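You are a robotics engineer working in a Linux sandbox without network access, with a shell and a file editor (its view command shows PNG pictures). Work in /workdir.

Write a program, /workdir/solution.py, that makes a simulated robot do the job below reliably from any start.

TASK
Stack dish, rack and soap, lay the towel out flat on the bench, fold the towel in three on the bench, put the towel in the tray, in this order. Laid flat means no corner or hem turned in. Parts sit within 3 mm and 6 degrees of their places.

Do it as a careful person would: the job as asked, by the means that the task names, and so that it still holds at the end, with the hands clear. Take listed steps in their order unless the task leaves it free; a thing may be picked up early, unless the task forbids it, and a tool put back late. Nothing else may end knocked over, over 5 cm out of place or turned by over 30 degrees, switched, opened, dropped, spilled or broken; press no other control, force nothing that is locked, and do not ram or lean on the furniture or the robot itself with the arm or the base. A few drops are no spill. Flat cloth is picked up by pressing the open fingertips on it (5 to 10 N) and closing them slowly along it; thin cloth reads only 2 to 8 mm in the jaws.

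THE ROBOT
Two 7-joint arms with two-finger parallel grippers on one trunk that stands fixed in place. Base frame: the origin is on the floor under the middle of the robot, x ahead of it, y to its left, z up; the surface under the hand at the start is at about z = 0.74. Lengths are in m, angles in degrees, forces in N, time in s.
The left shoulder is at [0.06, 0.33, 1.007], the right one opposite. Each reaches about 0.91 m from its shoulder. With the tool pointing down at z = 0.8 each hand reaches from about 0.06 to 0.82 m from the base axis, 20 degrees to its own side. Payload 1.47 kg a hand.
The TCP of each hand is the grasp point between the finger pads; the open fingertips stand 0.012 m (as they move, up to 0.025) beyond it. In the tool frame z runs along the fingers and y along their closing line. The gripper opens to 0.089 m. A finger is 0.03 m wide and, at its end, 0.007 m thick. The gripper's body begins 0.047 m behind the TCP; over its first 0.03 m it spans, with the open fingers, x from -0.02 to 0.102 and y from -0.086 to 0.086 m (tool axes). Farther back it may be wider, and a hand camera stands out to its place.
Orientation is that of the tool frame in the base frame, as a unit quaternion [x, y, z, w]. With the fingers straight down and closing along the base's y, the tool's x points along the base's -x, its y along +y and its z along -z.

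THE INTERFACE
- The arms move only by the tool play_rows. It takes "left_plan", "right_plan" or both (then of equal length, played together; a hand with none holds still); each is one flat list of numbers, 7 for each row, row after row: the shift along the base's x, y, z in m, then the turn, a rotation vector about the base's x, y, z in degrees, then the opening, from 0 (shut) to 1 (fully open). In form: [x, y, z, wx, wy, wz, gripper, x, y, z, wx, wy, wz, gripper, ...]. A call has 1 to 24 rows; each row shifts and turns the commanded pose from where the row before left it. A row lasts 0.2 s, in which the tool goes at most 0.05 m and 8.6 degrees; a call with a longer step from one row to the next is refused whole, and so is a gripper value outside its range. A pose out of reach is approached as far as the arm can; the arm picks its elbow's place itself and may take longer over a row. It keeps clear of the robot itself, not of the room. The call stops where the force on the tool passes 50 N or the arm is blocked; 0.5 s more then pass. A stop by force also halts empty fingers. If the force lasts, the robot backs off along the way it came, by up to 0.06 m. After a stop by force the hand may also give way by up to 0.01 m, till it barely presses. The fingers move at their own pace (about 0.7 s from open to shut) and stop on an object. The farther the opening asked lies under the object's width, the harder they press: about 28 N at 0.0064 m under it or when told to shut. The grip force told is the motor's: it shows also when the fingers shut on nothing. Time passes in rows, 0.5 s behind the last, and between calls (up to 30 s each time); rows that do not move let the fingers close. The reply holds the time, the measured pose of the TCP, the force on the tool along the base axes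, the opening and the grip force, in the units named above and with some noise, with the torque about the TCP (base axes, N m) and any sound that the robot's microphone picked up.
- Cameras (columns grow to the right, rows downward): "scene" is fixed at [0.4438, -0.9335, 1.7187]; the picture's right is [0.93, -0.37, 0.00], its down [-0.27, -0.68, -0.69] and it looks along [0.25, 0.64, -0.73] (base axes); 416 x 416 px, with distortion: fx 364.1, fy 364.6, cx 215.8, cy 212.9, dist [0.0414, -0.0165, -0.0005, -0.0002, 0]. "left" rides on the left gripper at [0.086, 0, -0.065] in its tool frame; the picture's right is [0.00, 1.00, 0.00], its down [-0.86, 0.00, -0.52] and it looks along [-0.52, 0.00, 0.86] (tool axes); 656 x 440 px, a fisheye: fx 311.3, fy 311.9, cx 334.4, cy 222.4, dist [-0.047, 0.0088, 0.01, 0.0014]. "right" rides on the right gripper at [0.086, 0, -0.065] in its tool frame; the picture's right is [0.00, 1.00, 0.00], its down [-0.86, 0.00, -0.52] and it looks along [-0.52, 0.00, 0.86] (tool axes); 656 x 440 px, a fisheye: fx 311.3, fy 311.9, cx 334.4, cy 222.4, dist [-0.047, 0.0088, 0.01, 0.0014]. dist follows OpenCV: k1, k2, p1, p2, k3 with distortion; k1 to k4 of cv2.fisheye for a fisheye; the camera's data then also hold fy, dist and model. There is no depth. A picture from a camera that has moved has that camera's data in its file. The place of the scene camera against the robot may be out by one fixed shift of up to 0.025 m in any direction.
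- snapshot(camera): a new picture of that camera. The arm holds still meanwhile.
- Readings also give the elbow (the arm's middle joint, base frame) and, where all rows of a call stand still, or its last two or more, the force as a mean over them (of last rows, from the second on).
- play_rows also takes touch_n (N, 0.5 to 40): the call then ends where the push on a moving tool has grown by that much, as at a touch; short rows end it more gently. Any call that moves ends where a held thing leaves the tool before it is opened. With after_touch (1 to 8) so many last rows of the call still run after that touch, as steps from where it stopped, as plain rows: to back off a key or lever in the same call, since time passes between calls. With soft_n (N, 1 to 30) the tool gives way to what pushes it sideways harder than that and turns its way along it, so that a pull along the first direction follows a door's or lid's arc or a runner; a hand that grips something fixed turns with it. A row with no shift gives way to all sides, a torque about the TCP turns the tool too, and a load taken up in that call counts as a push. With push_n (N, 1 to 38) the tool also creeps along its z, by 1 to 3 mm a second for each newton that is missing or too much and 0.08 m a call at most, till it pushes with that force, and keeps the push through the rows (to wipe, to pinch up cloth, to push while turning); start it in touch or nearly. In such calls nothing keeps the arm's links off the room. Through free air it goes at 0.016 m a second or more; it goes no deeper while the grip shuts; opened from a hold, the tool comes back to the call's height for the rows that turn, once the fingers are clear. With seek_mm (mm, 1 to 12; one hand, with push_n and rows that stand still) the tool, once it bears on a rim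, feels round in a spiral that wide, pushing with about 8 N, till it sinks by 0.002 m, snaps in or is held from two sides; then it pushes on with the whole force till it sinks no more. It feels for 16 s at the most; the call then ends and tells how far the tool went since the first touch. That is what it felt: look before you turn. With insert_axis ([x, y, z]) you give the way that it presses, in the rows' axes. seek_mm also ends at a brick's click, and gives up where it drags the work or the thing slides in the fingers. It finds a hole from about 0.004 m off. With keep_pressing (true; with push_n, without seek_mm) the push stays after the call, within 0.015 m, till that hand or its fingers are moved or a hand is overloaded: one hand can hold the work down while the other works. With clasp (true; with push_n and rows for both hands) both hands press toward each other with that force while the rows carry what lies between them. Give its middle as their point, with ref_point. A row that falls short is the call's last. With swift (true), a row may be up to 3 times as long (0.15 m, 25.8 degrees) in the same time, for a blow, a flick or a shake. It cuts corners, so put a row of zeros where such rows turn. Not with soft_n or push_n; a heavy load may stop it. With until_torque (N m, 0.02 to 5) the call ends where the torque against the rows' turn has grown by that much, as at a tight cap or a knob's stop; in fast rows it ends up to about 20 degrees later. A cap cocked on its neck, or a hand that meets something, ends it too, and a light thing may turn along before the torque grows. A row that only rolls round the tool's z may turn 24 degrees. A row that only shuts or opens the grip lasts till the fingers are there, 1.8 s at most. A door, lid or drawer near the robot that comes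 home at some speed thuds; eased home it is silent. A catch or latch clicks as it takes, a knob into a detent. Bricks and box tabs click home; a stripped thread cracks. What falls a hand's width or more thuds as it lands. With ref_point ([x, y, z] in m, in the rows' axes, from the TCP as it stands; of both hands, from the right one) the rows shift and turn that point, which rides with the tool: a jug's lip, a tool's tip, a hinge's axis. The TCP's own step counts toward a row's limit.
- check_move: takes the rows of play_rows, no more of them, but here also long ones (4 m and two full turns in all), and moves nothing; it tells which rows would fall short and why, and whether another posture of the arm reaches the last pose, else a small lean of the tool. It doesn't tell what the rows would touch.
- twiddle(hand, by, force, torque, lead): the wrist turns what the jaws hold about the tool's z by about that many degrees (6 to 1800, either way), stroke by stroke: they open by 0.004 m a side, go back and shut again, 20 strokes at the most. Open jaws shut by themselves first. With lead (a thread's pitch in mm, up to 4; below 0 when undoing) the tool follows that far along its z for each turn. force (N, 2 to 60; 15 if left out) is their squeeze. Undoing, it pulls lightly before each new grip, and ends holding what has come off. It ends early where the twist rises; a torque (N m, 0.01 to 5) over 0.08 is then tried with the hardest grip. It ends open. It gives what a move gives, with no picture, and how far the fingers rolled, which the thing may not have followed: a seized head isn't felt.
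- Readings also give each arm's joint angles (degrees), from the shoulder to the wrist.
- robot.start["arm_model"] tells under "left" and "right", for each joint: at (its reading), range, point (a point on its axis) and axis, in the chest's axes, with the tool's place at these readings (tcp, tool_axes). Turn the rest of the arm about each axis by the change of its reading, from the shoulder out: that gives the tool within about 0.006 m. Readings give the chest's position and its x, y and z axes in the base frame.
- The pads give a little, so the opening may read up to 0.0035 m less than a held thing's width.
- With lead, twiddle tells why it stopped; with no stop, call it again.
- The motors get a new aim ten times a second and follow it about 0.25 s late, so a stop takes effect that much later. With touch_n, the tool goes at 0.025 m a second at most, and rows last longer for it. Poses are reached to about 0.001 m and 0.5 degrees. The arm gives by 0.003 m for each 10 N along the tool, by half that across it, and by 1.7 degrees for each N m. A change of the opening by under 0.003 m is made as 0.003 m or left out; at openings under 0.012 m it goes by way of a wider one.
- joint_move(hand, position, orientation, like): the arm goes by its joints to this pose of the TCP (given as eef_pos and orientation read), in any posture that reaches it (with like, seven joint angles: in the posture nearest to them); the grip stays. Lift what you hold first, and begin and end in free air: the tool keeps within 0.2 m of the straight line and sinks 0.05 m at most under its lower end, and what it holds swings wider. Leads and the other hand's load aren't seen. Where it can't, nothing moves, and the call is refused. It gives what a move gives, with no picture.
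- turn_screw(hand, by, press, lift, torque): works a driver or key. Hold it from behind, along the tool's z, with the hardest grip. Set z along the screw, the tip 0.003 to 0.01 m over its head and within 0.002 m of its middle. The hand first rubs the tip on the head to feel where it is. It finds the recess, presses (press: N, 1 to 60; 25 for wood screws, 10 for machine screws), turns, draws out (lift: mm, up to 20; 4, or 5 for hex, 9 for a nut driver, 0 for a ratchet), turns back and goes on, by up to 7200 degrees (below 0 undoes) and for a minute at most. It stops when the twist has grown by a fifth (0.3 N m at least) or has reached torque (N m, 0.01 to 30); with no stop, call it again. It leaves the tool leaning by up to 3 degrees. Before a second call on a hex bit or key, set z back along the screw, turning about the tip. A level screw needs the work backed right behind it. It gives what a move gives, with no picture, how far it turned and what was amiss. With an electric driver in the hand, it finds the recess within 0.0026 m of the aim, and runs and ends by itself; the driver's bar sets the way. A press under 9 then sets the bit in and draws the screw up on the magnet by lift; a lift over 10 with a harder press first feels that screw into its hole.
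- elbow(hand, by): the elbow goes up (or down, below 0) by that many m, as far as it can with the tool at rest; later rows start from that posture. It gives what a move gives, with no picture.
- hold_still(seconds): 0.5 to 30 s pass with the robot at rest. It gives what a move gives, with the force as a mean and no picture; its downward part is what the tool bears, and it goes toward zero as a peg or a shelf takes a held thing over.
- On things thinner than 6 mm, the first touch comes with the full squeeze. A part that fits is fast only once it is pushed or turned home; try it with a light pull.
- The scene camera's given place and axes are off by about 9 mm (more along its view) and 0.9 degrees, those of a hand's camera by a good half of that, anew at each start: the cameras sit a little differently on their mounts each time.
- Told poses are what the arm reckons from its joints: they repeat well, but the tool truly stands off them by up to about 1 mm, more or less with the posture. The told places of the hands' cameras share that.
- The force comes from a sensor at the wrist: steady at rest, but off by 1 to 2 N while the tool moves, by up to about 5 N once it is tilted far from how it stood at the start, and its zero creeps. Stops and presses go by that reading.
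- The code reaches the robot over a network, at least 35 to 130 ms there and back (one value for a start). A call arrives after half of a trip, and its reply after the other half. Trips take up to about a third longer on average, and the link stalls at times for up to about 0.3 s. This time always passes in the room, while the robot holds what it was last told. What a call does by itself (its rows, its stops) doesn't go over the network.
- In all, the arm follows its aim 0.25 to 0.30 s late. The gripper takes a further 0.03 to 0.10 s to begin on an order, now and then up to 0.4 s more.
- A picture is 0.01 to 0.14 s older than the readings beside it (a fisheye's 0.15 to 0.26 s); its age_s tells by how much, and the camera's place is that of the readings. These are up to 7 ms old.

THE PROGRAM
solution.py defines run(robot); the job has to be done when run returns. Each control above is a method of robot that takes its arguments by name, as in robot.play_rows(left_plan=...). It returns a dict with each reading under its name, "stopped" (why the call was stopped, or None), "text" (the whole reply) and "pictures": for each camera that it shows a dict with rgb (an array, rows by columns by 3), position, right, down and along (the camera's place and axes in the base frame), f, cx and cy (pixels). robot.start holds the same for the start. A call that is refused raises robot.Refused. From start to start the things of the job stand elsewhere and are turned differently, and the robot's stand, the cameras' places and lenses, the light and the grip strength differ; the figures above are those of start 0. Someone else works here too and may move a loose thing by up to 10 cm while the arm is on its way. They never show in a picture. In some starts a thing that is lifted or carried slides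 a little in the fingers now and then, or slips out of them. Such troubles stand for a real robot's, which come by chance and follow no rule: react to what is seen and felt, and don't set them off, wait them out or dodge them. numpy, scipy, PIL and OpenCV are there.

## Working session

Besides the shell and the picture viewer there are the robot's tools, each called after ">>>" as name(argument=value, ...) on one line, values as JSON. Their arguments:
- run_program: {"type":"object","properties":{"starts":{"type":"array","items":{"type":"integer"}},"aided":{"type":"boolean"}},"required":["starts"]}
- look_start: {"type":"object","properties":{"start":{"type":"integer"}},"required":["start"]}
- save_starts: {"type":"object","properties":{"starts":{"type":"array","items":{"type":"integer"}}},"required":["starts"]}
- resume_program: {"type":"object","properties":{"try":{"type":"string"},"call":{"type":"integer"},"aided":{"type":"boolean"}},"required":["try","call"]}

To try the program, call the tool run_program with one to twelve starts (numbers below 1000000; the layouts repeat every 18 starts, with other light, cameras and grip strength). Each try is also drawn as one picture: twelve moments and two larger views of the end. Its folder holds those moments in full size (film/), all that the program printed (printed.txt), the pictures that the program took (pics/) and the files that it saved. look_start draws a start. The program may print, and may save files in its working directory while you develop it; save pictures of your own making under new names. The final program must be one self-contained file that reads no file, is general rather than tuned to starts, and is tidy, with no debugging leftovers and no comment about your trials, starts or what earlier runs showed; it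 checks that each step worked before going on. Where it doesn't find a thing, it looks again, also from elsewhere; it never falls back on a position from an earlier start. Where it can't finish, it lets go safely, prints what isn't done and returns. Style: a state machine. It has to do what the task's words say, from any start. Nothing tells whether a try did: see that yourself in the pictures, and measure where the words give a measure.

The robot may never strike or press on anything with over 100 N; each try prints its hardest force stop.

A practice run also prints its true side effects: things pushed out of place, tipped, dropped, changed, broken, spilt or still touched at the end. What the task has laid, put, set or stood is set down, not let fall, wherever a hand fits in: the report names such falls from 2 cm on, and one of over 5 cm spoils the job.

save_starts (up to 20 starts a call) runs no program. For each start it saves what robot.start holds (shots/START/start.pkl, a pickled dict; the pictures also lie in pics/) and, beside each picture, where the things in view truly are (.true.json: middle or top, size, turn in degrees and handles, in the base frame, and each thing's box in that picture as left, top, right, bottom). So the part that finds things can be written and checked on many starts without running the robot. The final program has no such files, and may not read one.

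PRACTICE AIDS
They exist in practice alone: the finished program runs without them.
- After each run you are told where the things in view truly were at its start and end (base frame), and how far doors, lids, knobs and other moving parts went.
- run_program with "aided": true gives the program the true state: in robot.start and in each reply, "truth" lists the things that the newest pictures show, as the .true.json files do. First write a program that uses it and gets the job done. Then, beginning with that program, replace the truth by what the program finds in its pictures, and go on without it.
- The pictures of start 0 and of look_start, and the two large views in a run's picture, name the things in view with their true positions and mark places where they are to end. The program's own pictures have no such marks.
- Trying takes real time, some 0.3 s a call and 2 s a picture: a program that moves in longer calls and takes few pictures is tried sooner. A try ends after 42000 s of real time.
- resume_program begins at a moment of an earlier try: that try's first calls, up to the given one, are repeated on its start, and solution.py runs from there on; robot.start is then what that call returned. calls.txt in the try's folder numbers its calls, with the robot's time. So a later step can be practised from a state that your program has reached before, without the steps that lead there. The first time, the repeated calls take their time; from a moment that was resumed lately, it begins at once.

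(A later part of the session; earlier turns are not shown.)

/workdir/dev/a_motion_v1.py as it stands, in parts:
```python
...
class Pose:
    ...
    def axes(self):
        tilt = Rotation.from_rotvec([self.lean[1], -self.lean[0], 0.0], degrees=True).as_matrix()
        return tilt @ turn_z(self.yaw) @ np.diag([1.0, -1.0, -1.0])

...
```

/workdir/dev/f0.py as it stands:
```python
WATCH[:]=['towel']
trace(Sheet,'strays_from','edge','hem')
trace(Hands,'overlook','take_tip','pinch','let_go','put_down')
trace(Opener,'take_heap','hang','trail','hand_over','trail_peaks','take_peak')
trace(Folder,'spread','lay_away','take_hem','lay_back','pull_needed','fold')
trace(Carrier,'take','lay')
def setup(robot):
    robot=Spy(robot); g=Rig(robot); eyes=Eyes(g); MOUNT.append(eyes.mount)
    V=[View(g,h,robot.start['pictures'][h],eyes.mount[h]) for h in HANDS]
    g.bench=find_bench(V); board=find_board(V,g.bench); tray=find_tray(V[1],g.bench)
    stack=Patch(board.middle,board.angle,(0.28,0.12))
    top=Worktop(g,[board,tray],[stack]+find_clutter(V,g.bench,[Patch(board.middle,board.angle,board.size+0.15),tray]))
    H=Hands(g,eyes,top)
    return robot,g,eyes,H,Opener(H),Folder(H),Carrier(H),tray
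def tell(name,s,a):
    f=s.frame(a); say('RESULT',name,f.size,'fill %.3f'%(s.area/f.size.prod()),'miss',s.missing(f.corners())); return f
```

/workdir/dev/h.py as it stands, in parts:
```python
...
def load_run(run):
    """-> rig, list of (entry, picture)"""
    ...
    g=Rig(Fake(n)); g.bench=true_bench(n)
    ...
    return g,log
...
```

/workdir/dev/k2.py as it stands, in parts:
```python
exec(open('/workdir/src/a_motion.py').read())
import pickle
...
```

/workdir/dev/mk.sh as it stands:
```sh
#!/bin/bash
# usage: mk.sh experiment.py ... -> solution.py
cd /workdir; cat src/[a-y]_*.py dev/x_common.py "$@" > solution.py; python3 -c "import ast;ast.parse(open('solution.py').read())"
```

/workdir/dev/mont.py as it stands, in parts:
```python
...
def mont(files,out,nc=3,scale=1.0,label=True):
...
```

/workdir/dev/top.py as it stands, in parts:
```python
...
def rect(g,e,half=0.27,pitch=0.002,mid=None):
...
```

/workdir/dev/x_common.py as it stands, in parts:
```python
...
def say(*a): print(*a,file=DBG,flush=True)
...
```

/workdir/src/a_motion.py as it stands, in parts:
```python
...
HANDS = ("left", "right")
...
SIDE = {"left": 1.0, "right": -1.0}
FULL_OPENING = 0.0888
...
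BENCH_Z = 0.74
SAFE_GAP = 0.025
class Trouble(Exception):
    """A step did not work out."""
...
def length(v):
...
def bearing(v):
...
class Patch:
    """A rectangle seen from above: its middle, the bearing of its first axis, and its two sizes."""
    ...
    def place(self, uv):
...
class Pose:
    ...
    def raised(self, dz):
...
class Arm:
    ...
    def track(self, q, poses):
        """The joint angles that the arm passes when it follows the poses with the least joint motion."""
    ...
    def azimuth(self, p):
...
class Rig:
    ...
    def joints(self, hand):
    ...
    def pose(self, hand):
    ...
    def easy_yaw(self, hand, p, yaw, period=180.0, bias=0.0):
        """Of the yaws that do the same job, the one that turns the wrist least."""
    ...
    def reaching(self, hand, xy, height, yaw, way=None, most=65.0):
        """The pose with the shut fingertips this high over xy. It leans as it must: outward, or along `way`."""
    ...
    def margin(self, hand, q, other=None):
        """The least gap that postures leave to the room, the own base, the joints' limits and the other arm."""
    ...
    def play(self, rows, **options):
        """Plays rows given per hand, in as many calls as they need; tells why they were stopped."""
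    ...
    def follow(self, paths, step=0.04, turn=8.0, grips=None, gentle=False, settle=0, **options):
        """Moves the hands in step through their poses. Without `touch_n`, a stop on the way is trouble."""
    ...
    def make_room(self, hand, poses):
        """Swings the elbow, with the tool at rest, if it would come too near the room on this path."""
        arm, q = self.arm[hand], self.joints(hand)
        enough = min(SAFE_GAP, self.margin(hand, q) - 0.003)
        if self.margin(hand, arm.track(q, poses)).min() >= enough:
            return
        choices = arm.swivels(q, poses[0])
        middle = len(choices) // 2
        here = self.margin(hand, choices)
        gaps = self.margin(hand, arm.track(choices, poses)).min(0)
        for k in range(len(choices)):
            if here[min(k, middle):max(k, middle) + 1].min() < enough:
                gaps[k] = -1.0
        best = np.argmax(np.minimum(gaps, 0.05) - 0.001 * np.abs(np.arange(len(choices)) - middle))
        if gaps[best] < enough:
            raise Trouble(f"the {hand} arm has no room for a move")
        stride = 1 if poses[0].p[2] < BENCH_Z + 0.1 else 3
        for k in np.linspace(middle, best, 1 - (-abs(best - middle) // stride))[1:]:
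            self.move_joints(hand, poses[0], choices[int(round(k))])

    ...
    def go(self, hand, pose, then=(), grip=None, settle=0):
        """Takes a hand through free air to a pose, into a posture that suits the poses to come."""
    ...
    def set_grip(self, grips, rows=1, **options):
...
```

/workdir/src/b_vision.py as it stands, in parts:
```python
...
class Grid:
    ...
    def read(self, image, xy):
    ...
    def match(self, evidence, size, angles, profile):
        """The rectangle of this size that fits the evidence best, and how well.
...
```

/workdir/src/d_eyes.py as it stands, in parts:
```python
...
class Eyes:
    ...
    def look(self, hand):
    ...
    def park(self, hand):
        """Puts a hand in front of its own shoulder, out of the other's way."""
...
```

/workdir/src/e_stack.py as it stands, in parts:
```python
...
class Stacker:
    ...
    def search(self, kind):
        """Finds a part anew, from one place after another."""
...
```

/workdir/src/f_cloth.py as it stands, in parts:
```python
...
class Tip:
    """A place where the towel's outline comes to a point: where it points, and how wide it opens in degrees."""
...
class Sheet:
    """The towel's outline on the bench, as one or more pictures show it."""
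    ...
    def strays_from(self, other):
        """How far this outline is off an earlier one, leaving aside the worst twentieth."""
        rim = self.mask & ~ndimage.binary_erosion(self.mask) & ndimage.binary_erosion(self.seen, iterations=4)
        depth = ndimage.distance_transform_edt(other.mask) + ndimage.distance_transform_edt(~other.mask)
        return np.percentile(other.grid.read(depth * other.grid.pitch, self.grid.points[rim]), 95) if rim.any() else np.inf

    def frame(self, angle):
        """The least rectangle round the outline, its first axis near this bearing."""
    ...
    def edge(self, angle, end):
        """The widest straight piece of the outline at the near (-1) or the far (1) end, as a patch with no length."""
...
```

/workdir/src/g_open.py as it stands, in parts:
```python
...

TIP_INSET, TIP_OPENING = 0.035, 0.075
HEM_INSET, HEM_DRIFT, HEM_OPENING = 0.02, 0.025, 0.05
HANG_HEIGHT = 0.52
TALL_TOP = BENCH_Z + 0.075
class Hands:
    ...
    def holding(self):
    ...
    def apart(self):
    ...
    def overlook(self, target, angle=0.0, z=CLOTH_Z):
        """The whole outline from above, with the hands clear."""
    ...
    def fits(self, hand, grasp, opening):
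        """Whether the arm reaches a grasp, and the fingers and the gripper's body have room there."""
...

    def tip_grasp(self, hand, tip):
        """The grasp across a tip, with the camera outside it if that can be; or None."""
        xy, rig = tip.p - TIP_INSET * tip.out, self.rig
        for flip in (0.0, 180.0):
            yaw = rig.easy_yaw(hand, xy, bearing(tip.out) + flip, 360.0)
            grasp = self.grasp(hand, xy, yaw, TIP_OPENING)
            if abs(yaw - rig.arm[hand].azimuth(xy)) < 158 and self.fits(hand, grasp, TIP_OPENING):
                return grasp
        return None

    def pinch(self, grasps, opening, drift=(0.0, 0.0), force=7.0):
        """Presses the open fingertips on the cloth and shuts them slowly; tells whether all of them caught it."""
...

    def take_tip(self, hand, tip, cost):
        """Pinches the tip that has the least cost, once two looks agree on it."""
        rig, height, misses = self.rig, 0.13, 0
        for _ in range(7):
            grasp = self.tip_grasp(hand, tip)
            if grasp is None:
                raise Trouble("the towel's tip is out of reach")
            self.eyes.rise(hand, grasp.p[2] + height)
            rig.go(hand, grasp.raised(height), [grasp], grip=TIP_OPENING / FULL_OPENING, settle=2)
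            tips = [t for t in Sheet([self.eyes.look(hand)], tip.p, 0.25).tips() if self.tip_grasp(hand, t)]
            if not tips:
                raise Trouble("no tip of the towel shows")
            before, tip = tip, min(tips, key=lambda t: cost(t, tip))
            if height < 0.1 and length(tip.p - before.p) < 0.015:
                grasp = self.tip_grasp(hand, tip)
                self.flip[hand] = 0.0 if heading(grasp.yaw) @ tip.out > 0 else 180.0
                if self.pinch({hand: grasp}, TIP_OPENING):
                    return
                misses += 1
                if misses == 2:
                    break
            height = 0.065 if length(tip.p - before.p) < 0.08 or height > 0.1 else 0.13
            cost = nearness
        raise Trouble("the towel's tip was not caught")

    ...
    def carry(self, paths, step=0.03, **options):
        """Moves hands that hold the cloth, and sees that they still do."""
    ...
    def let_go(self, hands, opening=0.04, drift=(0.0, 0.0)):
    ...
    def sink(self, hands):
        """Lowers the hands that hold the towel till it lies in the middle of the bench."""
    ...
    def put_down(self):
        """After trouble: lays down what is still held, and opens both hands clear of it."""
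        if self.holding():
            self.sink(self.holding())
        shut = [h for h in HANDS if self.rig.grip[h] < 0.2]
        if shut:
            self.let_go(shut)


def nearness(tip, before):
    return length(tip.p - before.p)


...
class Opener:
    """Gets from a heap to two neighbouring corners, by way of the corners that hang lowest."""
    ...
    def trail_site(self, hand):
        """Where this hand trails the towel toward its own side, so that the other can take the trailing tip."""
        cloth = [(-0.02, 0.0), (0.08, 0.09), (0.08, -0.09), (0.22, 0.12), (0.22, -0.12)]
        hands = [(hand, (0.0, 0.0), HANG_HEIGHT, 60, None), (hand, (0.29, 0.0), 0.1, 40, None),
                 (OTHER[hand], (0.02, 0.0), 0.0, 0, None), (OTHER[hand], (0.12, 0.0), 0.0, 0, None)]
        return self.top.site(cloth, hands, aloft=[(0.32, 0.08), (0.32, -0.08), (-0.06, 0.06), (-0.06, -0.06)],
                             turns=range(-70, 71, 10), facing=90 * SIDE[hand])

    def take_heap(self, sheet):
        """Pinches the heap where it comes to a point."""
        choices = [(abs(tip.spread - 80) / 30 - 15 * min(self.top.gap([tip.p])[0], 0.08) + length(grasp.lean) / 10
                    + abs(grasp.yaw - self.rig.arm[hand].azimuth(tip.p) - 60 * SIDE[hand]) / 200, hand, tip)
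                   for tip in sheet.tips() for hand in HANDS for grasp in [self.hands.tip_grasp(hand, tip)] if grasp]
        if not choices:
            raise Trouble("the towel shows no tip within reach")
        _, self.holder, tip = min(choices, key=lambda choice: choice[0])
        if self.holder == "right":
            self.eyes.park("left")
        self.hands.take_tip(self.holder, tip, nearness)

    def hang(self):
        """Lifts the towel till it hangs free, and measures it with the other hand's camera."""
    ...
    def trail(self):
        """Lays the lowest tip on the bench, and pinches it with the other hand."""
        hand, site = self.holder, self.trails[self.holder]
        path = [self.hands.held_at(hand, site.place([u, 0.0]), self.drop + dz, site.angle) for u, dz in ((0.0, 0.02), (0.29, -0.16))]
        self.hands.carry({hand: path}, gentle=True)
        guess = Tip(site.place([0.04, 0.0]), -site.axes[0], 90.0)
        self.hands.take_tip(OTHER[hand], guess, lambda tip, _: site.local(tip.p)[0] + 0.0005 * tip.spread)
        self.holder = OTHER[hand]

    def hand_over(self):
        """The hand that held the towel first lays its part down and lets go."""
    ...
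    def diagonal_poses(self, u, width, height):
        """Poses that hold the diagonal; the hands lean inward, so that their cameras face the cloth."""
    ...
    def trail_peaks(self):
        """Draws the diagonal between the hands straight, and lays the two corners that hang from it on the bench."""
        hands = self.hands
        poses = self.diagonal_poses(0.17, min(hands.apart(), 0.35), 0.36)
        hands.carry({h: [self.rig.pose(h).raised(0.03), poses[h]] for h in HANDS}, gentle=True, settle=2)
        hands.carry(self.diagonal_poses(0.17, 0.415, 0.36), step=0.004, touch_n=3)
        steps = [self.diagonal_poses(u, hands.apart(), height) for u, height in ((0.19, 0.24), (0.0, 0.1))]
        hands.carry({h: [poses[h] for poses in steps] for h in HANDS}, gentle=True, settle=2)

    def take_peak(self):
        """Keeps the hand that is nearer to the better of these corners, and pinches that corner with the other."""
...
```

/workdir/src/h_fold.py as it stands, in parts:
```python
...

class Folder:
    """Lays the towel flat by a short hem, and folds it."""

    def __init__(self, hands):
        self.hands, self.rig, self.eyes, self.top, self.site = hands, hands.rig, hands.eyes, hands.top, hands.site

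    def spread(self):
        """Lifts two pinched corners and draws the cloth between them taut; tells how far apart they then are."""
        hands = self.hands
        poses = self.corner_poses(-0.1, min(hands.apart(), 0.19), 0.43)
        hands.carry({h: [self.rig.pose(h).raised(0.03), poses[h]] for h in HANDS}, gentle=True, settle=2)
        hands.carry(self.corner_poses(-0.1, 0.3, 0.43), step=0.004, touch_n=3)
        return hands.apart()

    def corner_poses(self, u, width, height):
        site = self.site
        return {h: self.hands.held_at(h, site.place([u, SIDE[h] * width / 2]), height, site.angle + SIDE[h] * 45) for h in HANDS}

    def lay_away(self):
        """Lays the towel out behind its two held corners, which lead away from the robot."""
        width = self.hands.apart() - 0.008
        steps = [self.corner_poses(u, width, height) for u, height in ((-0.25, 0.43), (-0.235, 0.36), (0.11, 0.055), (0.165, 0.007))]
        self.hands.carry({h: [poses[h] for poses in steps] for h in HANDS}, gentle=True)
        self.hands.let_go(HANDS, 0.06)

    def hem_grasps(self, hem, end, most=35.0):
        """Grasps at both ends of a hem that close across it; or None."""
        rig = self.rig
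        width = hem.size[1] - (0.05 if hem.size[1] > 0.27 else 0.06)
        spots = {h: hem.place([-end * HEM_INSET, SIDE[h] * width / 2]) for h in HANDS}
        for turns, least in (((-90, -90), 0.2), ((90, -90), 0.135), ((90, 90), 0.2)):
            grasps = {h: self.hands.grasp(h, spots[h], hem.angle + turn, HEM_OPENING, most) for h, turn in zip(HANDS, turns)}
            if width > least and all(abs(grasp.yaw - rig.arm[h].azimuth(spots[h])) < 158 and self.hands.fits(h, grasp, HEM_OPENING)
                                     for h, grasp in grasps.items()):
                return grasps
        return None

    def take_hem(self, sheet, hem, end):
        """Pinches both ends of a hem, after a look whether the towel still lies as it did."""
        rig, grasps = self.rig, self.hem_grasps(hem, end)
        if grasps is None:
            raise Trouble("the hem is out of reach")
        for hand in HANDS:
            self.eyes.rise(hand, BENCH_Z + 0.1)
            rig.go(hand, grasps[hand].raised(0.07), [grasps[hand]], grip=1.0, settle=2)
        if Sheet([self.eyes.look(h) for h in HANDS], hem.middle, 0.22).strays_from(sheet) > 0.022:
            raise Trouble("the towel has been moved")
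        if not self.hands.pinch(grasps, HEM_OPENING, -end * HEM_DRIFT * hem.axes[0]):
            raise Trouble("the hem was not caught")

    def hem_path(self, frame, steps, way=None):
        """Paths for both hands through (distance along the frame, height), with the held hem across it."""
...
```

```bash
cd /workdir; python3 dev/rep.py 023 | cut -c1-900; python3 dev/top.py 023; grep -B6 -A2 "forearm" runs/023_start6/debug.txt | cut -c1-200; grep -B14 -A12 "left the tool" runs/023_start7/debug.txt | cut -c1-190
```

```text
0 heap p0/9 d0.33 p4/8 d0.38 p4/8 d0.45 p5/8 peak p5/5 {h130/.198 .12 w.18} {L .75 w.27} {h90/.205 .11 w.19} {L .71 w.25} {h45/.213 .12 w.23} {L .80 w.27} {h10/.207 .13 w.25} {L .81 w.30} {h80/.206 .10 w.25} {L .73 w.27} { [.391 .291] fill .820 miss [.039 .011 .031 .011]} B1 hem p6/6 { [.406 .298] fill .826 miss [.039 .052 .013 .005]} B2 hem [take_hem: the towel has been moved] t313
1 heap p0/11 d0.31 p5/10 d0.45 p5/6 peak p6/5 {h10/.196 .13 w.26} {L .82 w.30} {h45/.202 .13 w.26} {L .84 w.30} {h90/.195 .11 w.24} {L .78 w.24} {h130/.194 .12 w.18} {L .70 w.26} {h80/.200 .11 w.19} {L .74 w.25} { [.389 .275] fill .813 miss [.074 .019 .007 .016]} B1 hem p6/7 { [.395 .294] fill .904 miss [.007 .094 .008 .005]} B2 hem p5/6 { [.368 .298] fill .950 miss [.009 .007 .011 .007]} A1 hem p6/4 { [.393 .298] fill .976 miss [.007 .005 .006 .008]} B3 hem p5/6 { [.380 .300] fill .969 miss [.005 .007 .008 .008]} A2 hem p9/14 { [.357 .300] fill .967 miss [.005 .007 .007 .005]} t421
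2 heap p8/0 d0.38 p8/5 d0.42 p10/5 peak p8/5 {h130/.204 .10 w.21} {L .32 w.21} {h90/.217 .10 w.19} {L .41 w.17} {h45/.215 .12 w.21} {L .51 w.19} {h10/.198 .13 w.23} {L .60 w.24} {h80/.218 .11 w.23} {L .54 w.23} { [.387 .288] fill .641 miss [.077 .006 .009 .12 ]} B1 hem [take_hem: the hem is out of reach] t224
4 heap p0/8 d0.34 !!# 27 play_13 t65.4 l [0.5241, -0.0738, 0.7603] F [0.2, 0.0, -0.3] op 0.0655 0.1 q 42 42 -2 90 2 46 133 push_n=7.0 stopped in row 5 (left hand): the he p4/8 d0.52 p4/8 peak p6/5 {h10/.201 .15 w.25} {L .81 w.30} {h45/.202 .15 w.24} {L .80 w.28} {h90/.195 .12 w.22} {L .75 w.30} {h130/.203 .12 w.23} {L .75 w.25} {h80/.205 .13 w.21} {L .77 w.28} { [.378 .3 ] fill .878 miss [.027 .025 .01 .007]} B1 hem [take_hem: the towel has been moved] t239
6 heap p9/0 d0.36 p8/6 d0.51 p6/6 peak p6/7 {h130/.190 .13 w.23} {L .40 w.28} {h90/.199 .09 w.17} {L .47 w.16} {h45/.202 .11 w.22} {L .72 w.27} !!# 83 play_23 t175.7 l [0.4956, 0.0186, 1.0364] F [-0.8, -1.4, 0.8] op 0.0056 12.8 q -73 18 117 123 -43 43 90 stopped in row 15 (left hand): the arm wa !!# 83 play_23 t175.7 r [0.4962, -0.1776, 1.0427] F [-0.6, -0.8, 1.0] op 0.0053 21.2 q -21 -30 37 139 30 36 20 stopped in row 15 (left hand): the arm wa t183
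7 heap p0/10 d0.36 p8/9 d0.43 p8/7 peak !!# 63 play_3 t128.8 l [0.4001, -0.1595, 0.7894] F [0.2, -0.2, -0.2] op 0.0003 0.0 q 33 39 26 95 -21 49 74 stopped in row 3 (left hand): the held thing  [pinch: a move was stopped: stopped in row 3 (left hand): the held thing left the tool; the commanded pose is now the measured one] !!< take_tip TROUBLE a move was stopped: stopped in row 3 (left hand): the held thing left the tool; the commanded pose is now the measured one [take_peak: a move was stopped: stopped in row 3 (left hand): the held thing left the tool; the commanded pose is now the measured one] [put_down: a move fell short] !!raise Trouble("a move was stopped: " + str(stopped)) !!<run_path>.Trouble: a move was stopped: stopped in row 3 (left hand): the held thing left the tool; the commanded pose is now the measured one t130
8 heap p0/10 d0.31 p10/10 d0.40 p10/12 d0.34 p6/12 d0.40 p6/11 t188
9 heap p0/12 d0.27 p6/11 d0.45 p5/8 peak p5/8 {h10/.205 .14 w.18} {L .64 w.23} {h45/.211 .13 w.13} {L .65 w.23} {h90/.204 .13 w.18} {L .61 w.22} {h130/.204 .11 w.18} {L .60 w.22} {h80/.210 .11 w.15} {L .63 w.21} { [.382 .282 ] fill .785 miss [.063 .005 .007 .037]} B1 hem [take_hem: the hem is out of reach] t223
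10 heap p0/10 d0.34 p6/10 d0.48 p5/6 peak p5/7 {h130/.231 .14 w.13} {L .38 w.20} {h90/.237 .13 w.12} {L .39 w.09} {h45/.223 .15 w.08} {L .43 w.22} {h10/.200 .15 w.13} {L .42 w.25} {h80/.232 .13 w.13} {L .41 w.15} { [.388 .212] fill .625 miss [.031 .121 .003 .095 ]} B1 hem [take_hem: the hem is out of reach] t226
12 heap p0/10 d0.36 p5/9 d0.45 p5/8 peak p5/8 {h10/.196 .13 w.26} {L .68 w.26} {h45/.202 .13 w.27} {L .74 w.30} {h90/.198 .12 w.26} {L .68 w.30} {h130/.196 .12 w.25} {L .66 w.30} {h80/.201 .12 w.26} {L .69 w.30} { [.378 .296] fill .780 miss [.045 .009 .031 .007]} B1 hem p5/5 { [.390 .309 ] fill .914 miss [.007 .029 .006 .011]} B2 hem p6/5 { [.387 .310] fill .952 miss [.009 .006 .013 .006]} A1 hem p10/5 { [.374 .311] fill .964 miss [.006 .006 .009 .005]} B3 hem p10/6 { [.354 .31 ] fill .945 miss [.007 .019 .005 .007]} A2 hem p8/8 { [.365 .309] fill .960 miss [.007 .012 .009 .007]} t414
# 80 play_14 t168.7 l [0.437, 0.0215, 0.9932] F [0.3, -1.3, 0.0] op 0.0056 13.2 q -28 -28 67 130 14 41 76 
# 80 play_14 t168.7 r [0.4366, -0.1782, 0.9925] F [0.0, 0.8, -0.9] op 0.0053 21.1 q -1 -32 26 148 5 37 65 
# 81 play_13 t171.9 l [0.6878, 0.0222, 0.7732] F [-0.3, -0.4, 1.8] op 0.0056 12.9 q -121 -52 146 97 25 7 64 
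# 81 play_13 t171.9 r [0.6876, -0.1772, 0.7736] F [-0.8, 0.3, 0.2] op 0.0053 21.0 q -14 42 29 105 -93 20 133 
# 82 LOOK scene [12] towel open 0.72 top 0.792 c [[0.363, -0.236, 0.743], [0.394, 0.036, 0.743], [0.706, 0.043, 0.792], [0.706, -0.202, 0.785]]
RESULT L 0.72 w0.27
# 83 play_23 t175.7 l [0.4956, 0.0186, 1.0364] F [-0.8, -1.4, 0.8] op 0.0056 12.8 q -73 18 117 123 -43 43 90 stopped in row 15 (left hand): the arm was blocked (forearm on something outside); the comm
# 83 play_23 t175.7 r [0.4962, -0.1776, 1.0427] F [-0.6, -0.8, 1.0] op 0.0053 21.2 q -21 -30 37 139 30 36 20 stopped in row 15 (left hand): the arm was blocked (forearm on something outside); the comm
> put_down
# 84 play_16 t179.7 l [0.5086, 0.0153, 0.7938] F [0.0, 0.0, 0.4] op 0.0056 13.5 q -10 41 52 107 -41 52 85 
# 52 LOOK right [10] towel open 0.23 top 0.879 c [[0.323, -0.339, 0.846], [0.434, -0.156, 0.753], [0.326, 0.127, 0.843], [0.31, -0.003, 0.743]]
# 53 play_4 t110.5 l [0.3683, 0.0444, 0.8047] F [0.0, 0.0, -0.1] op 0.0076 14.4 q 19 7 23 139 -5 34 136 
> let_go (left)
# 54 play_4 t112.3 l [0.3683, 0.0445, 0.8048] F [0.4, -0.1, 0.1] op 0.0403 0.1 q 19 7 23 138 -5 34 137 
# 55 play_4 t113.8 l [0.368, 0.0452, 0.8853] F [0.3, 0.0, -0.1] op 0.0403 0.1 q 18 -3 24 134 1 48 131 
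> take_tip left tip[ 0.432 -0.159] o-8 s88 
# 56 play_15 t117.5 l [0.3982, -0.1552, 0.8937] F [0.0, 0.0, 0.0] op 0.0753 0.0 q 28 31 33 92 -18 62 59 
# 57 LOOK left [11] towel open 0.34 top 0.866 c [[0.324, -0.339, 0.846], [0.437, -0.158, 0.753], [0.361, 0.08, 0.743], [0.299, -0.02, 0.743]]
# 58 play_4 t119.0 l [0.4012, -0.1585, 0.8308] F [0.2, 0.0, -0.1] op 0.0753 0.0 q 32 36 28 94 -20 55 72 
# 59 LOOK left [12] towel open 0.34 top 0.866 c [[0.324, -0.339, 0.846], [0.437, -0.158, 0.753], [0.361, 0.08, 0.743], [0.299, -0.02, 0.743]]
> pinch {left:pose[ 0.3995 -0.1591  0.765 ] y6 l[0. 0.]} 0.0750
# 60 play_4 t120.6 l [0.3992, -0.1588, 0.7897] F [0.4, -0.2, 0.2] op 0.0753 0.1 q 33 39 26 95 -21 49 75 
# 61 play_5 t122.3 l [0.3996, -0.1604, 0.7667] F [-0.1, -0.6, 2.3] T [0.09, 0.04, 0.02] op 0.0756 0.3 q 34 42 25 95 -22 47 75 touch_n=4 
# 62 play_13 t127.5 l [0.4013, -0.1599, 0.7727] F [0.2, 1.4, 6.6] op 0.0076 19.0 q 33 41 25 95 -22 48 75 push_n=7.0 
# 63 play_3 t128.8 l [0.4001, -0.1595, 0.7894] F [0.2, -0.2, -0.2] op 0.0003 0.0 q 33 39 26 95 -21 49 74 stopped in row 3 (left hand): the held thing left the tool; the commanded pose is now
< pinch TROUBLE a move was stopped: stopped in row 3 (left hand): the held thing left the tool; the commanded pose is now the measured one
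< take_tip TROUBLE a move was stopped: stopped in row 3 (left hand): the held thing left the tool; the commanded pose is now the measured one
< take_peak TROUBLE a move was stopped: stopped in row 3 (left hand): the held thing left the tool; the commanded pose is now the measured one
> put_down
# 64 play_16 t130.6 r [0.3871, -0.2244, 0.8609] F [-7.4, -11.2, 0.8] op 0.0067 20.6 q 2 -15 7 153 30 44 76  right hand out of reach, approached as far as the arm can: row 6 (row 6: the arm w
< put_down TROUBLE a move fell short
Traceback (most recent call last):
  File "solution.py", line 1863, in run
    O.trail_peaks(); O.take_peak()
                     ~~~~~~~~~~~^^
  File "solution.py", line 1791, in g
    try: r=f(*a,**k)
           ~^^^^^^^^
  File "solution.py", line 1596, in take_peak
    hands.take_tip(self.holder, tip, nearness)
--
  File "solution.py", line 1791, in g
    try: r=f(*a,**k)
           ~^^^^^^^^
  File "solution.py", line 1447, in take_tip
    if self.pinch({hand: grasp}, TIP_OPENING):
       ~~~~~~~~~~^^^^^^^^^^^^^^^^^^^^^^^^^^^^
  File "solution.py", line 1791, in g
    try: r=f(*a,**k)
           ~^^^^^^^^
  File "solution.py", line 1428, in pinch
    rig.follow({h: rig.pose(h).raised(0.02) for h in grasps}, step=0.01)
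    ~~~~~~~~~~^^^^^^^^^^^^^^^^^^^^^^^^^^^^^^^^^^^^^^^^^^^^^^^^^^^^^^^^^^
  File "solution.py", line 368, in follow
    raise Trouble("a move was stopped: " + str(stopped))
<run_path>.Trouble: a move was stopped: stopped in row 3 (left hand): the held thing left the tool; the commanded pose is now the measured one

During handling of the above exception, another exception occurred:

Traceback (most recent call last):
  File "solution.py", line 1799, in run
    try: f(robot)
         ~^^^^^^^
  File "solution.py", line 1872, in run
    print('trouble',e); H.put_down()
                        ~~~~~~~~~~^^
  File "solution.py", line 1791, in g
    try: r=f(*a,**k)
```

View /workdir/pics/m.png

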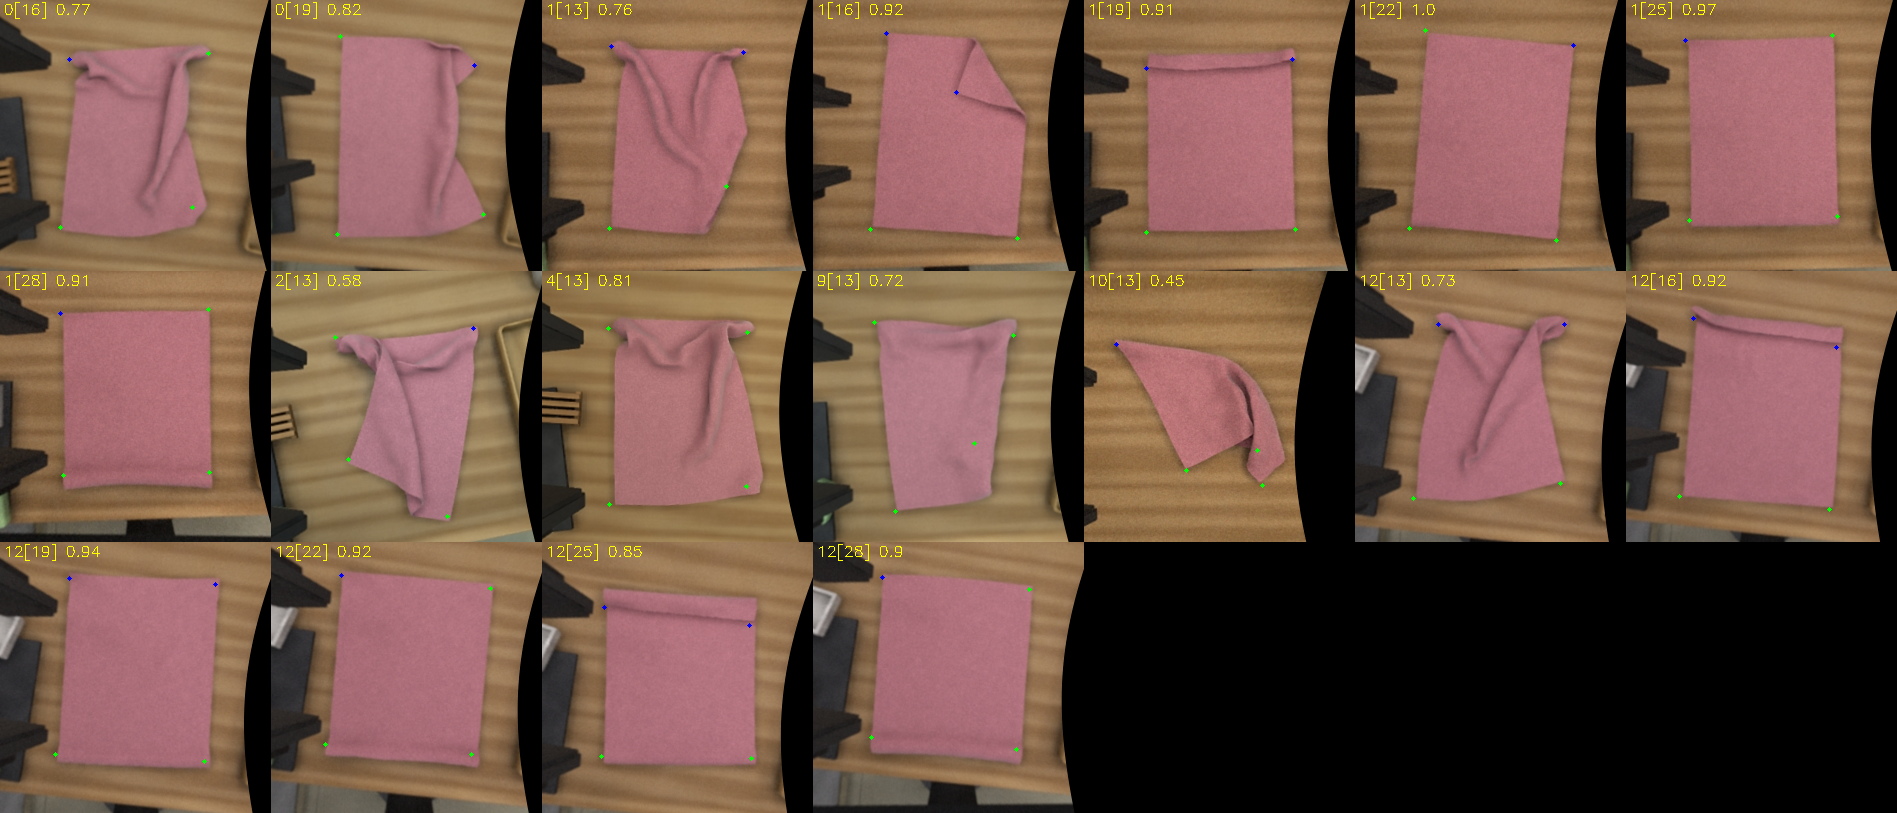

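```bash
cd /workdir; cat > dev/ins.py <<'E'
import sys,glob,re,numpy as np
for d in sorted(glob.glob(f'/workdir/runs/{sys.argv[1]}_start*'),key=lambda d:int(d.split('start')[1])):
    c=None; out=[]; op={}
    for l in open(d+'/debug.txt'):
        m=re.search(r'LOOK .* c (\[\[.*\]\])',l)
        if m: c=np.array(eval(m[1]))
        m=re.match(r'# (\d+) \S+ t([\d.]+) (\w) .* op ([\d.]+)',l)
        if m: op[m[3]]=float(m[4])
        m=re.match(r'> pinch \{(\w+):pose\[([^\]]*)\] y(-?\d+) l\[[^\]]*\]\}',l)
        if m:
            p=np.array(m[2].split(),float); y=np.radians(float(m[3])); A=np.array([[np.cos(y),np.sin(y)],[-np.sin(y),np.cos(y)]])
            uv=(c[:,:2]-p[:2])@A.T; k=np.argsort(np.hypot(*uv.T)); hand=m[1][0]
            out.append(hand+''.join('(%d,%d)'%tuple(1000*uv[j]) for j in k[:2] if np.hypot(*uv[j])<0.075 and c[j,2]<0.77))
        if l.startswith('< pinch') and out and '=' not in out[-1]: out[-1]+='=%d'%round(1000*op[hand])
    print(d.split('start')[1],*out)
E
python3 dev/ins.py 023; python3 - <<'E'
__name__='x'; exec(open('/workdir/dev/top.py').read())
g,log=load_run('023_start8'); ims=[]
for k,e in enumerate(log):
    if e['tag']=='take_tip' and (k+1==len(log) or log[k+1]['tag']!='take_tip'):
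        g.now=e['now']; ims.append(rect(g,e,0.13,0.00075,g.pose(e['hand']).p))
mont(ims,'/workdir/pics/m.png',5,1)
E
```

```text
0 r(1,-31)=9 l(-41,0)=4 r(35,9)(-42,-58)=8 l(29,0)=5 r(34,0)=5
1 r(5,-34)=11 l(35,1)=5 r(36,-2)=6 l(36,5)=6
2 l(36,8)=8 r(33,3)=5 l(35,4)=10 r(34,0)=5
4 r(9,-26)=8 l(25,4)=4 r(39,8)=8 l(26,3)=6
6 l(32,0)=9 r(35,-1)=6 l(33,-1)=6 r(36,-2)=7
7 r(1,-27)=10 l(11,32)=8 r(31,2)=7 l(37,-2)=0
8 r(4,-26)=10 l(-26,-2)=10 r(-7,59)=12 l(-4,39)(41,0)=6 r(-33,24)=11
9 r(3,-32)=12 l(33,0)=6 r(20,-17)=8 l(30,0)=5
10 r(0,-28)=10 l(36,-3)=6 r(38,2)=6 r(37,0)=7
12 r(4,-24)=10 l(29,0)=5 r(37,3)=8 l(29,0)=5
```

View /workdir/pics/m.png

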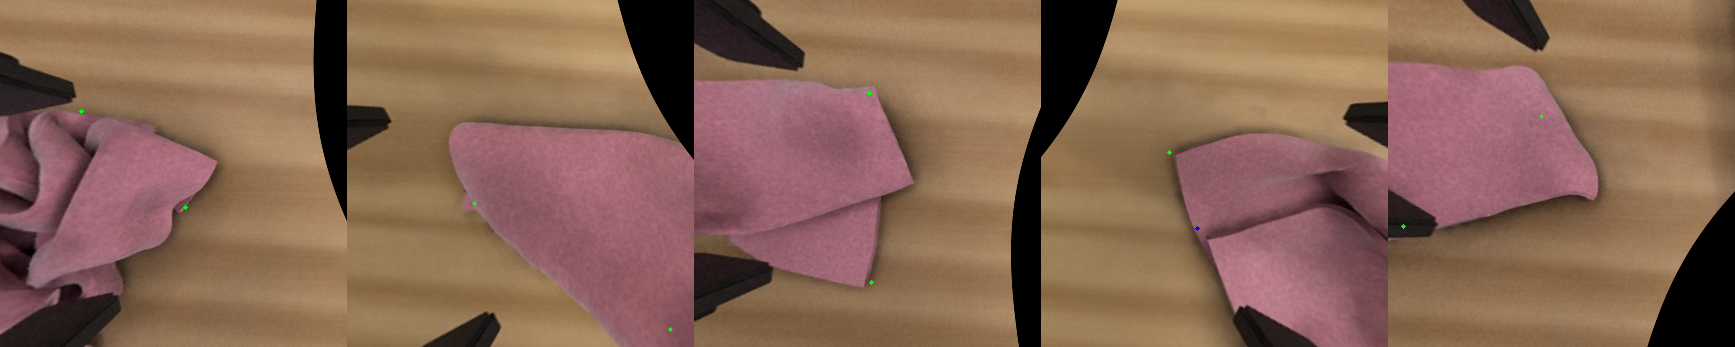

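```bash
cd /workdir; python3 - <<'E'
p='src/g_open.py'; s=open(p).read()
s=s.replace("TIP_INSET, TIP_OPENING = 0.035, 0.075","DEEP, SHALLOW = 0.035, 0.023")
s=s.replace('''    def tip_grasp(self, hand, tip):
        """The grasp across a tip, with the camera outside it if that can be; or None."""
        xy, rig = tip.p - TIP_INSET * tip.out, self.rig
        for flip in (0.0, 180.0):
            yaw = rig.easy_yaw(hand, xy, bearing(tip.out) + flip, 360.0)
            grasp = self.grasp(hand, xy, yaw, TIP_OPENING)
            if abs(yaw - rig.arm[hand].azimuth(xy)) < 158 and self.fits(hand, grasp, TIP_OPENING):''',
'''    def tip_grasp(self, hand, tip, inset=DEEP):
        """The grasp across a tip, with the camera outside it if that can be; or None."""
        xy, rig = tip.p - inset * tip.out, self.rig
        for flip in (0.0, 180.0):
            yaw = rig.easy_yaw(hand, xy, bearing(tip.out) + flip, 360.0)
            grasp = self.grasp(hand, xy, yaw, tip_opening(inset))
            if abs(yaw - rig.arm[hand].azimuth(xy)) < 158 and self.fits(hand, grasp, tip_opening(inset)):''')
s=s.replace('''        rig.follow({h: rig.pose(h).raised(0.02) for h in grasps}, step=0.01)
        return set(grasps) <= set(self.holding())
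''','''        try:
            self.carry({h: rig.pose(h).raised(0.02) for h in grasps}, step=0.01)
        except Trouble:
            return False
        return True
''')
s=s.replace("def take_tip(self, hand, tip, cost):","def take_tip(self, hand, tip, cost, inset):")
s=s.replace('''            grasp = self.tip_grasp(hand, tip)
            if grasp is None:
                raise Trouble("the towel's tip is out of reach")''','''            grasp = self.tip_grasp(hand, tip, inset)
            if grasp is None:
                raise Trouble("the towel's tip is out of reach")''')
s=s.replace("grip=TIP_OPENING / FULL_OPENING, settle=2)","grip=1.0, settle=2)")
s=s.replace("if self.tip_grasp(hand, t)]","if self.tip_grasp(hand, t, inset)]")
s=s.replace('''                grasp = self.tip_grasp(hand, tip)
                self.flip''','''                grasp = self.tip_grasp(hand, tip, inset)
                self.flip''')
s=s.replace('''                if self.pinch({hand: grasp}, TIP_OPENING):
                    return
                misses += 1''','''                if self.pinch({hand: grasp}, tip_opening(inset)):
                    return
                self.let_go([hand])
                misses, inset = misses + 1, inset + 0.007''')
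s=s.replace('''def nearness(tip, before):''','''def tip_opening(inset):
    return min(2 * inset + 0.015, 0.075)


def nearness(tip, before):''')
s=s.replace("self.hands.take_tip(self.holder, tip, nearness)","self.hands.take_tip(self.holder, tip, nearness, DEEP)")
s=s.replace("+ 0.0005 * tip.spread)","+ 0.0005 * tip.spread, SHALLOW)")
s=s.replace("        hands.take_tip(self.holder, tip, nearness)","        hands.take_tip(self.holder, tip, nearness, SHALLOW)")
s=s.replace('''        if self.holding():
            self.sink(self.holding())
        shut = [h for h in HANDS if self.rig.grip[h] < 0.2]
        if shut:
            self.let_go(shut)
''','''        holders = self.holding()
        for hand in set(HANDS) - set(holders):
            if self.rig.grip[hand] < 0.2:
                self.let_go([hand])
            if holders:
                self.eyes.park(hand)
        if holders:
            self.sink(holders)
            self.let_go(holders)
''')
s=s.replace("((0.0, 0.02), (0.29, -0.16))","((0.0, 0.02), (0.1, -0.025), (0.32, -0.15))")
s=s.replace("guess = Tip(site.place([0.04, 0.0])","guess = Tip(site.place([0.07, 0.0])")
s=s.replace("(hand, (0.29, 0.0), 0.1, 40, None)","(hand, (0.32, 0.0), 0.1, 40, None)")
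s=s.replace("aloft=[(0.32, 0.08), (0.32, -0.08),","aloft=[(0.29, 0.08), (0.29, -0.08),")
s=s.replace("self.diagonal_poses(0.17, 0.415, 0.36)","self.diagonal_poses(0.17, 0.435, 0.36)")
s=s.replace("HEM_INSET, HEM_DRIFT, HEM_OPENING = 0.02, 0.025, 0.05\n","")
open(p,'w').write(s)
p='src/h_fold.py'; s=open(p).read()
s=s.replace("class Folder:","HEM_STRIP = 0.03\n\n\nclass Folder:")
s=s.replace("hem.place([-end * HEM_INSET, SIDE[h] * width / 2])","hem.place([-end * (HEM_STRIP - HEM_OPENING / 2), SIDE[h] * width / 2])")
s=s.replace("-end * HEM_DRIFT * hem.axes[0]","-end * HEM_OPENING / 2 * hem.axes[0]")
s=s.replace('''        if Sheet([self.eyes.look(h) for h in HANDS], hem.middle, 0.22).strays_from(sheet) > 0.022:''','''        if Sheet([self.eyes.look(h) for h in HANDS], hem.middle, 0.2).strays_from(sheet) > 0.02:''')
s=s.replace("site.angle + SIDE[h] * 45)","site.angle + SIDE[h] * 40)")
s=s.replace("((-0.25, 0.43), (-0.235, 0.36), (0.11, 0.055), (0.165, 0.007))","((-0.27, 0.43), (-0.235, 0.375), (0.11, 0.055), (0.175, 0.007))")
s=s.replace("self.corner_poses(-0.1, min(hands.apart(), 0.19), 0.43)","self.corner_poses(-0.15, min(hands.apart(), 0.2), 0.43)").replace("self.corner_poses(-0.1, 0.3, 0.43)","self.corner_poses(-0.15, 0.31, 0.43)")
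open(p,'w').write(s)
p='src/f_cloth.py'; s=open(p).read()
s=s.replace("leaving aside the worst twentieth","leaving aside the worst fifth").replace("self.grid.points[rim]), 95)","self.grid.points[rim]), 80)")
open(p,'w').write(s)
p='src/a_motion.py'; s=open(p).read()
s=s.replace('''        """Swings the elbow, with the tool at rest, if it would come too near the room on this path."""
        arm, q = self.arm[hand], self.joints(hand)
        enough = min(SAFE_GAP, self.margin(hand, q) - 0.003)
        if self.margin(hand, arm.track(q, poses)).min() >= enough:
            return
''','''        """Swings the elbow, with the tool at rest, if it would come too near the room or hang low on this path."""
        arm, q = self.arm[hand], self.joints(hand)
        enough, passed = min(SAFE_GAP, self.margin(hand, q) - 0.003), arm.track(q, poses)
        low = poses[0].p[2] < BENCH_Z + 0.1
        if self.margin(hand, passed).min() >= enough and (low or np.abs(passed[:, 2]).max() < 60):
            return
''')
s=s.replace('''        gaps = self.margin(hand, arm.track(choices, poses)).min(0)
        for k in range(len(choices)):
            if here''','''        passed = arm.track(choices, poses)
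        gaps, swung = self.margin(hand, passed).min(0), np.maximum(np.abs(passed[..., 2]).max(0), 40)
        for k in range(len(choices)):
            if here''')
s=s.replace("np.minimum(gaps, 0.05) - 0.001 * np.abs(np.arange(len(choices)) - middle))","np.minimum(gaps, 0.05) - (gaps < enough) - 0.0002 * swung - 0.001 * np.abs(np.arange(len(choices)) - middle))")
s=s.replace("        stride = 1 if poses[0].p[2] < BENCH_Z + 0.1 else 3\n","").replace("// stride))[1:]","// (1 if low else 3)))[1:]")
open(p,'w').write(s)
E
cat > dev/f3.py <<'E'
def passB(F,wipe):
    H,site,g=F.hands,F.site,F.rig
    H.carry(F.hem_path(site,((-0.16,0.12),(-0.22,0.36),(-0.27,0.43)),site.axes[1]),gentle=True,settle=3)
    H.carry(F.hem_path(site,((-0.24,0.385),(0.1,0.06),(0.16,0.03),(0.17,0.011)),site.axes[1]),gentle=True)
    if wipe:
        g.set_grip(dict.fromkeys(HANDS,0.03/FULL_OPENING),3)
        g.follow({h:g.reaching(h,g.pose(h).p[:2]+0.06*site.axes[0],0.012,g.pose(h).yaw) for h in HANDS},step=0.015)
        g.follow({h:g.pose(h).raised(0.08) for h in HANDS},step=0.02)
    else: H.let_go(HANDS,0.04)
def passA(F,_):
    H,site=F.hands,F.site
    H.carry(F.hem_path(site,((-0.1,0.12),(0.12,0.33),(0.235,0.43)),site.axes[1]),gentle=True,settle=3)
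    H.carry(F.hem_path(site,((0.215,0.37),(-0.1,0.07),(-0.18,0.045),(-0.18,0.006)),site.axes[1]),gentle=True)
    H.let_go(HANDS,0.05,-0.025*site.axes[0])
def slide(F,f):
    g=F.rig; P={h:g.reaching(h,f.place([f.size[0]/2-0.05,SIDE[h]*0.11]),0.008,f.angle-90) for h in HANDS}
    for h in HANDS: g.go(h,P[h].raised(0.04),[P[h]],grip=0.0)
    g.follow(P,step=0.008,touch_n=4)
    g.play(dict.fromkeys(HANDS,[np.zeros(7)]*3+[np.r_[0.008*f.axes[0],np.zeros(5)]]*7),push_n=5)
    g.follow({h:g.pose(h).raised(0.08) for h in HANDS},step=0.02,grips=dict.fromkeys(HANDS,0.0))
    g.set_grip(dict.fromkeys(HANDS,0.5))
def open_up(H,O,F,s):
    O.take_heap(s)
    for k in range(3):
        O.hang(); say('DROP',O.drop)
        O.trail()
        if O.drop>0.43: break
        O.hand_over()
    else: raise Trouble('no corner')
    O.trail_peaks(); O.take_peak()
    d=F.spread()
    if d>0.3: raise Trouble('long')
    F.lay_away()
@guarded
def run(robot):
    global HEM_STRIP,HEM_OPENING
    k=int(robot.start['left_eef_pos'][0]*1e4)
    robot,g,eyes,H,O,F,C,tray=setup(robot); a=H.site.angle
    V=[(passB,0.022,0),(passB,0.03,1),(passA,0.03,0),(passB,0.03,0),(passB,0.04,1),(passA,0.04,0)]
    last=None; bad=0
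    while True:
        s=H.overlook(H.site.middle,a); f=s.frame(a); t=next((t for t in robot.truth if t['name']=='towel'),None)
        say('RESULT','%.2f'%t['lies_open'],f.size)
        if g.now['clock']>470: break
        try:
            if last is passA and t['lies_open']<0.985 and t['lies_open']>0.85:
                say('STATE','slide'); last=None; slide(F,f); continue
            hem=s.hem(a,-1); clean=False
            if hem is not None:
                c=np.array(t['own_corners']); ends=[c[np.argmin(length(c[:,:2]-hem.place([0,sd*hem.size[1]/2]))),:2] for sd in (1,-1)]
                true=Patch(np.mean(ends,0),bearing(ends[0]-ends[1])-90,(0,length(ends[0]-ends[1])))
                clean=abs(true.size[1]-0.297)<0.008 and length(true.middle-hem.middle)<0.012
                if clean: hem=true
            hem=hem or s.edge(a,-1)
            fn,HEM_STRIP,wipe=V[k%6] if clean else (passB,0.04,1); HEM_OPENING=HEM_STRIP+0.008
            if s.area<0.07 or F.hem_grasps(hem,-1) is None or bad>=3: last=None; bad=0; open_up(H,O,F,s); continue
            k+=clean; bad=0 if clean else bad+1; last=fn
            say('STATE','%s%d%s%s'%(fn.__name__[-1],HEM_STRIP*1000,'w'*wipe,'' if clean else '?')); F.take_hem(s,hem,-1); fn(F,wipe)
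        except Trouble as e:
            say('TROUBLE x TROUBLE',e); last=None; H.put_down()
E
dev/mk.sh dev/f0.py dev/f3.py; python3 - <<'E'
__name__='x'; exec(open('/workdir/dev/s2.py').read())
for n in range(18):
    g,H,F,C,T=setup(n); O=Opener(H)
    print(n,*['%s a%.0f r%.3f s%.3f |'%(s.middle,s.angle,s.room,s.spare) for s in O.trails.values()])
E
```

```text
0 [ 0.551 -0.175] a90 r0.061 s0.094 | [0.547 0.056] a-90 r0.061 s0.082 |
1 [ 0.595 -0.14 ] a90 r0.061 s0.087 | [0.524 0.076] a-90 r0.061 s0.112 |
2 [ 0.52  -0.076] a90 r0.061 s0.116 | [0.56  0.167] a-90 r0.065 s0.093 |
3 [0.501 0.097] a90 r0.022 s0.005 | [0.435 0.303] a-50 r0.026 s0.068 |
4 [ 0.453 -0.269] a90 r0.062 s0.084 | [ 0.451 -0.038] a-90 r0.068 s0.082 |
5 [ 0.403 -0.219] a90 r0.066 s0.138 | [ 0.396 -0.019] a-90 r0.063 s0.114 |
6 [ 0.468 -0.234] a90 r0.060 s0.100 | [ 0.432 -0.013] a-90 r0.064 s0.098 |
7 [ 0.452 -0.213] a90 r0.068 s0.121 | [ 0.432 -0.012] a-90 r0.062 s0.098 |
8 [ 0.387 -0.238] a90 r0.062 s0.132 | [ 0.384 -0.027] a-90 r0.063 s0.108 |
9 [ 0.554 -0.184] a90 r0.060 s0.086 | [0.517 0.054] a-90 r0.062 s0.103 |
10 [ 0.469 -0.246] a90 r0.062 s0.092 | [ 0.486 -0.005] a-90 r0.069 s0.085 |
11 [ 0.516 -0.177] a90 r0.061 s0.111 | [0.505 0.032] a-90 r0.061 s0.098 |
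12 [ 0.54  -0.186] a90 r0.060 s0.093 | [0.514 0.048] a-90 r0.061 s0.101 |
13 [ 0.512 -0.127] a90 r0.061 s0.141 | [0.521 0.075] a-90 r0.060 s0.114 |
14 [ 0.487 -0.179] a90 r0.062 s0.125 | [0.505 0.042] a-90 r0.060 s0.105 |
15 [ 0.462 -0.265] a90 r0.067 s0.083 | [ 0.424 -0.056] a-90 r0.066 s0.084 |
16 [ 0.535 -0.127] a90 r0.060 s0.129 | [0.529 0.093] a-90 r0.060 s0.119 |
17 [ 0.559 -0.149] a90 r0.061 s0.103 | [0.497 0.054] a-90 r0.062 s0.118 |
```

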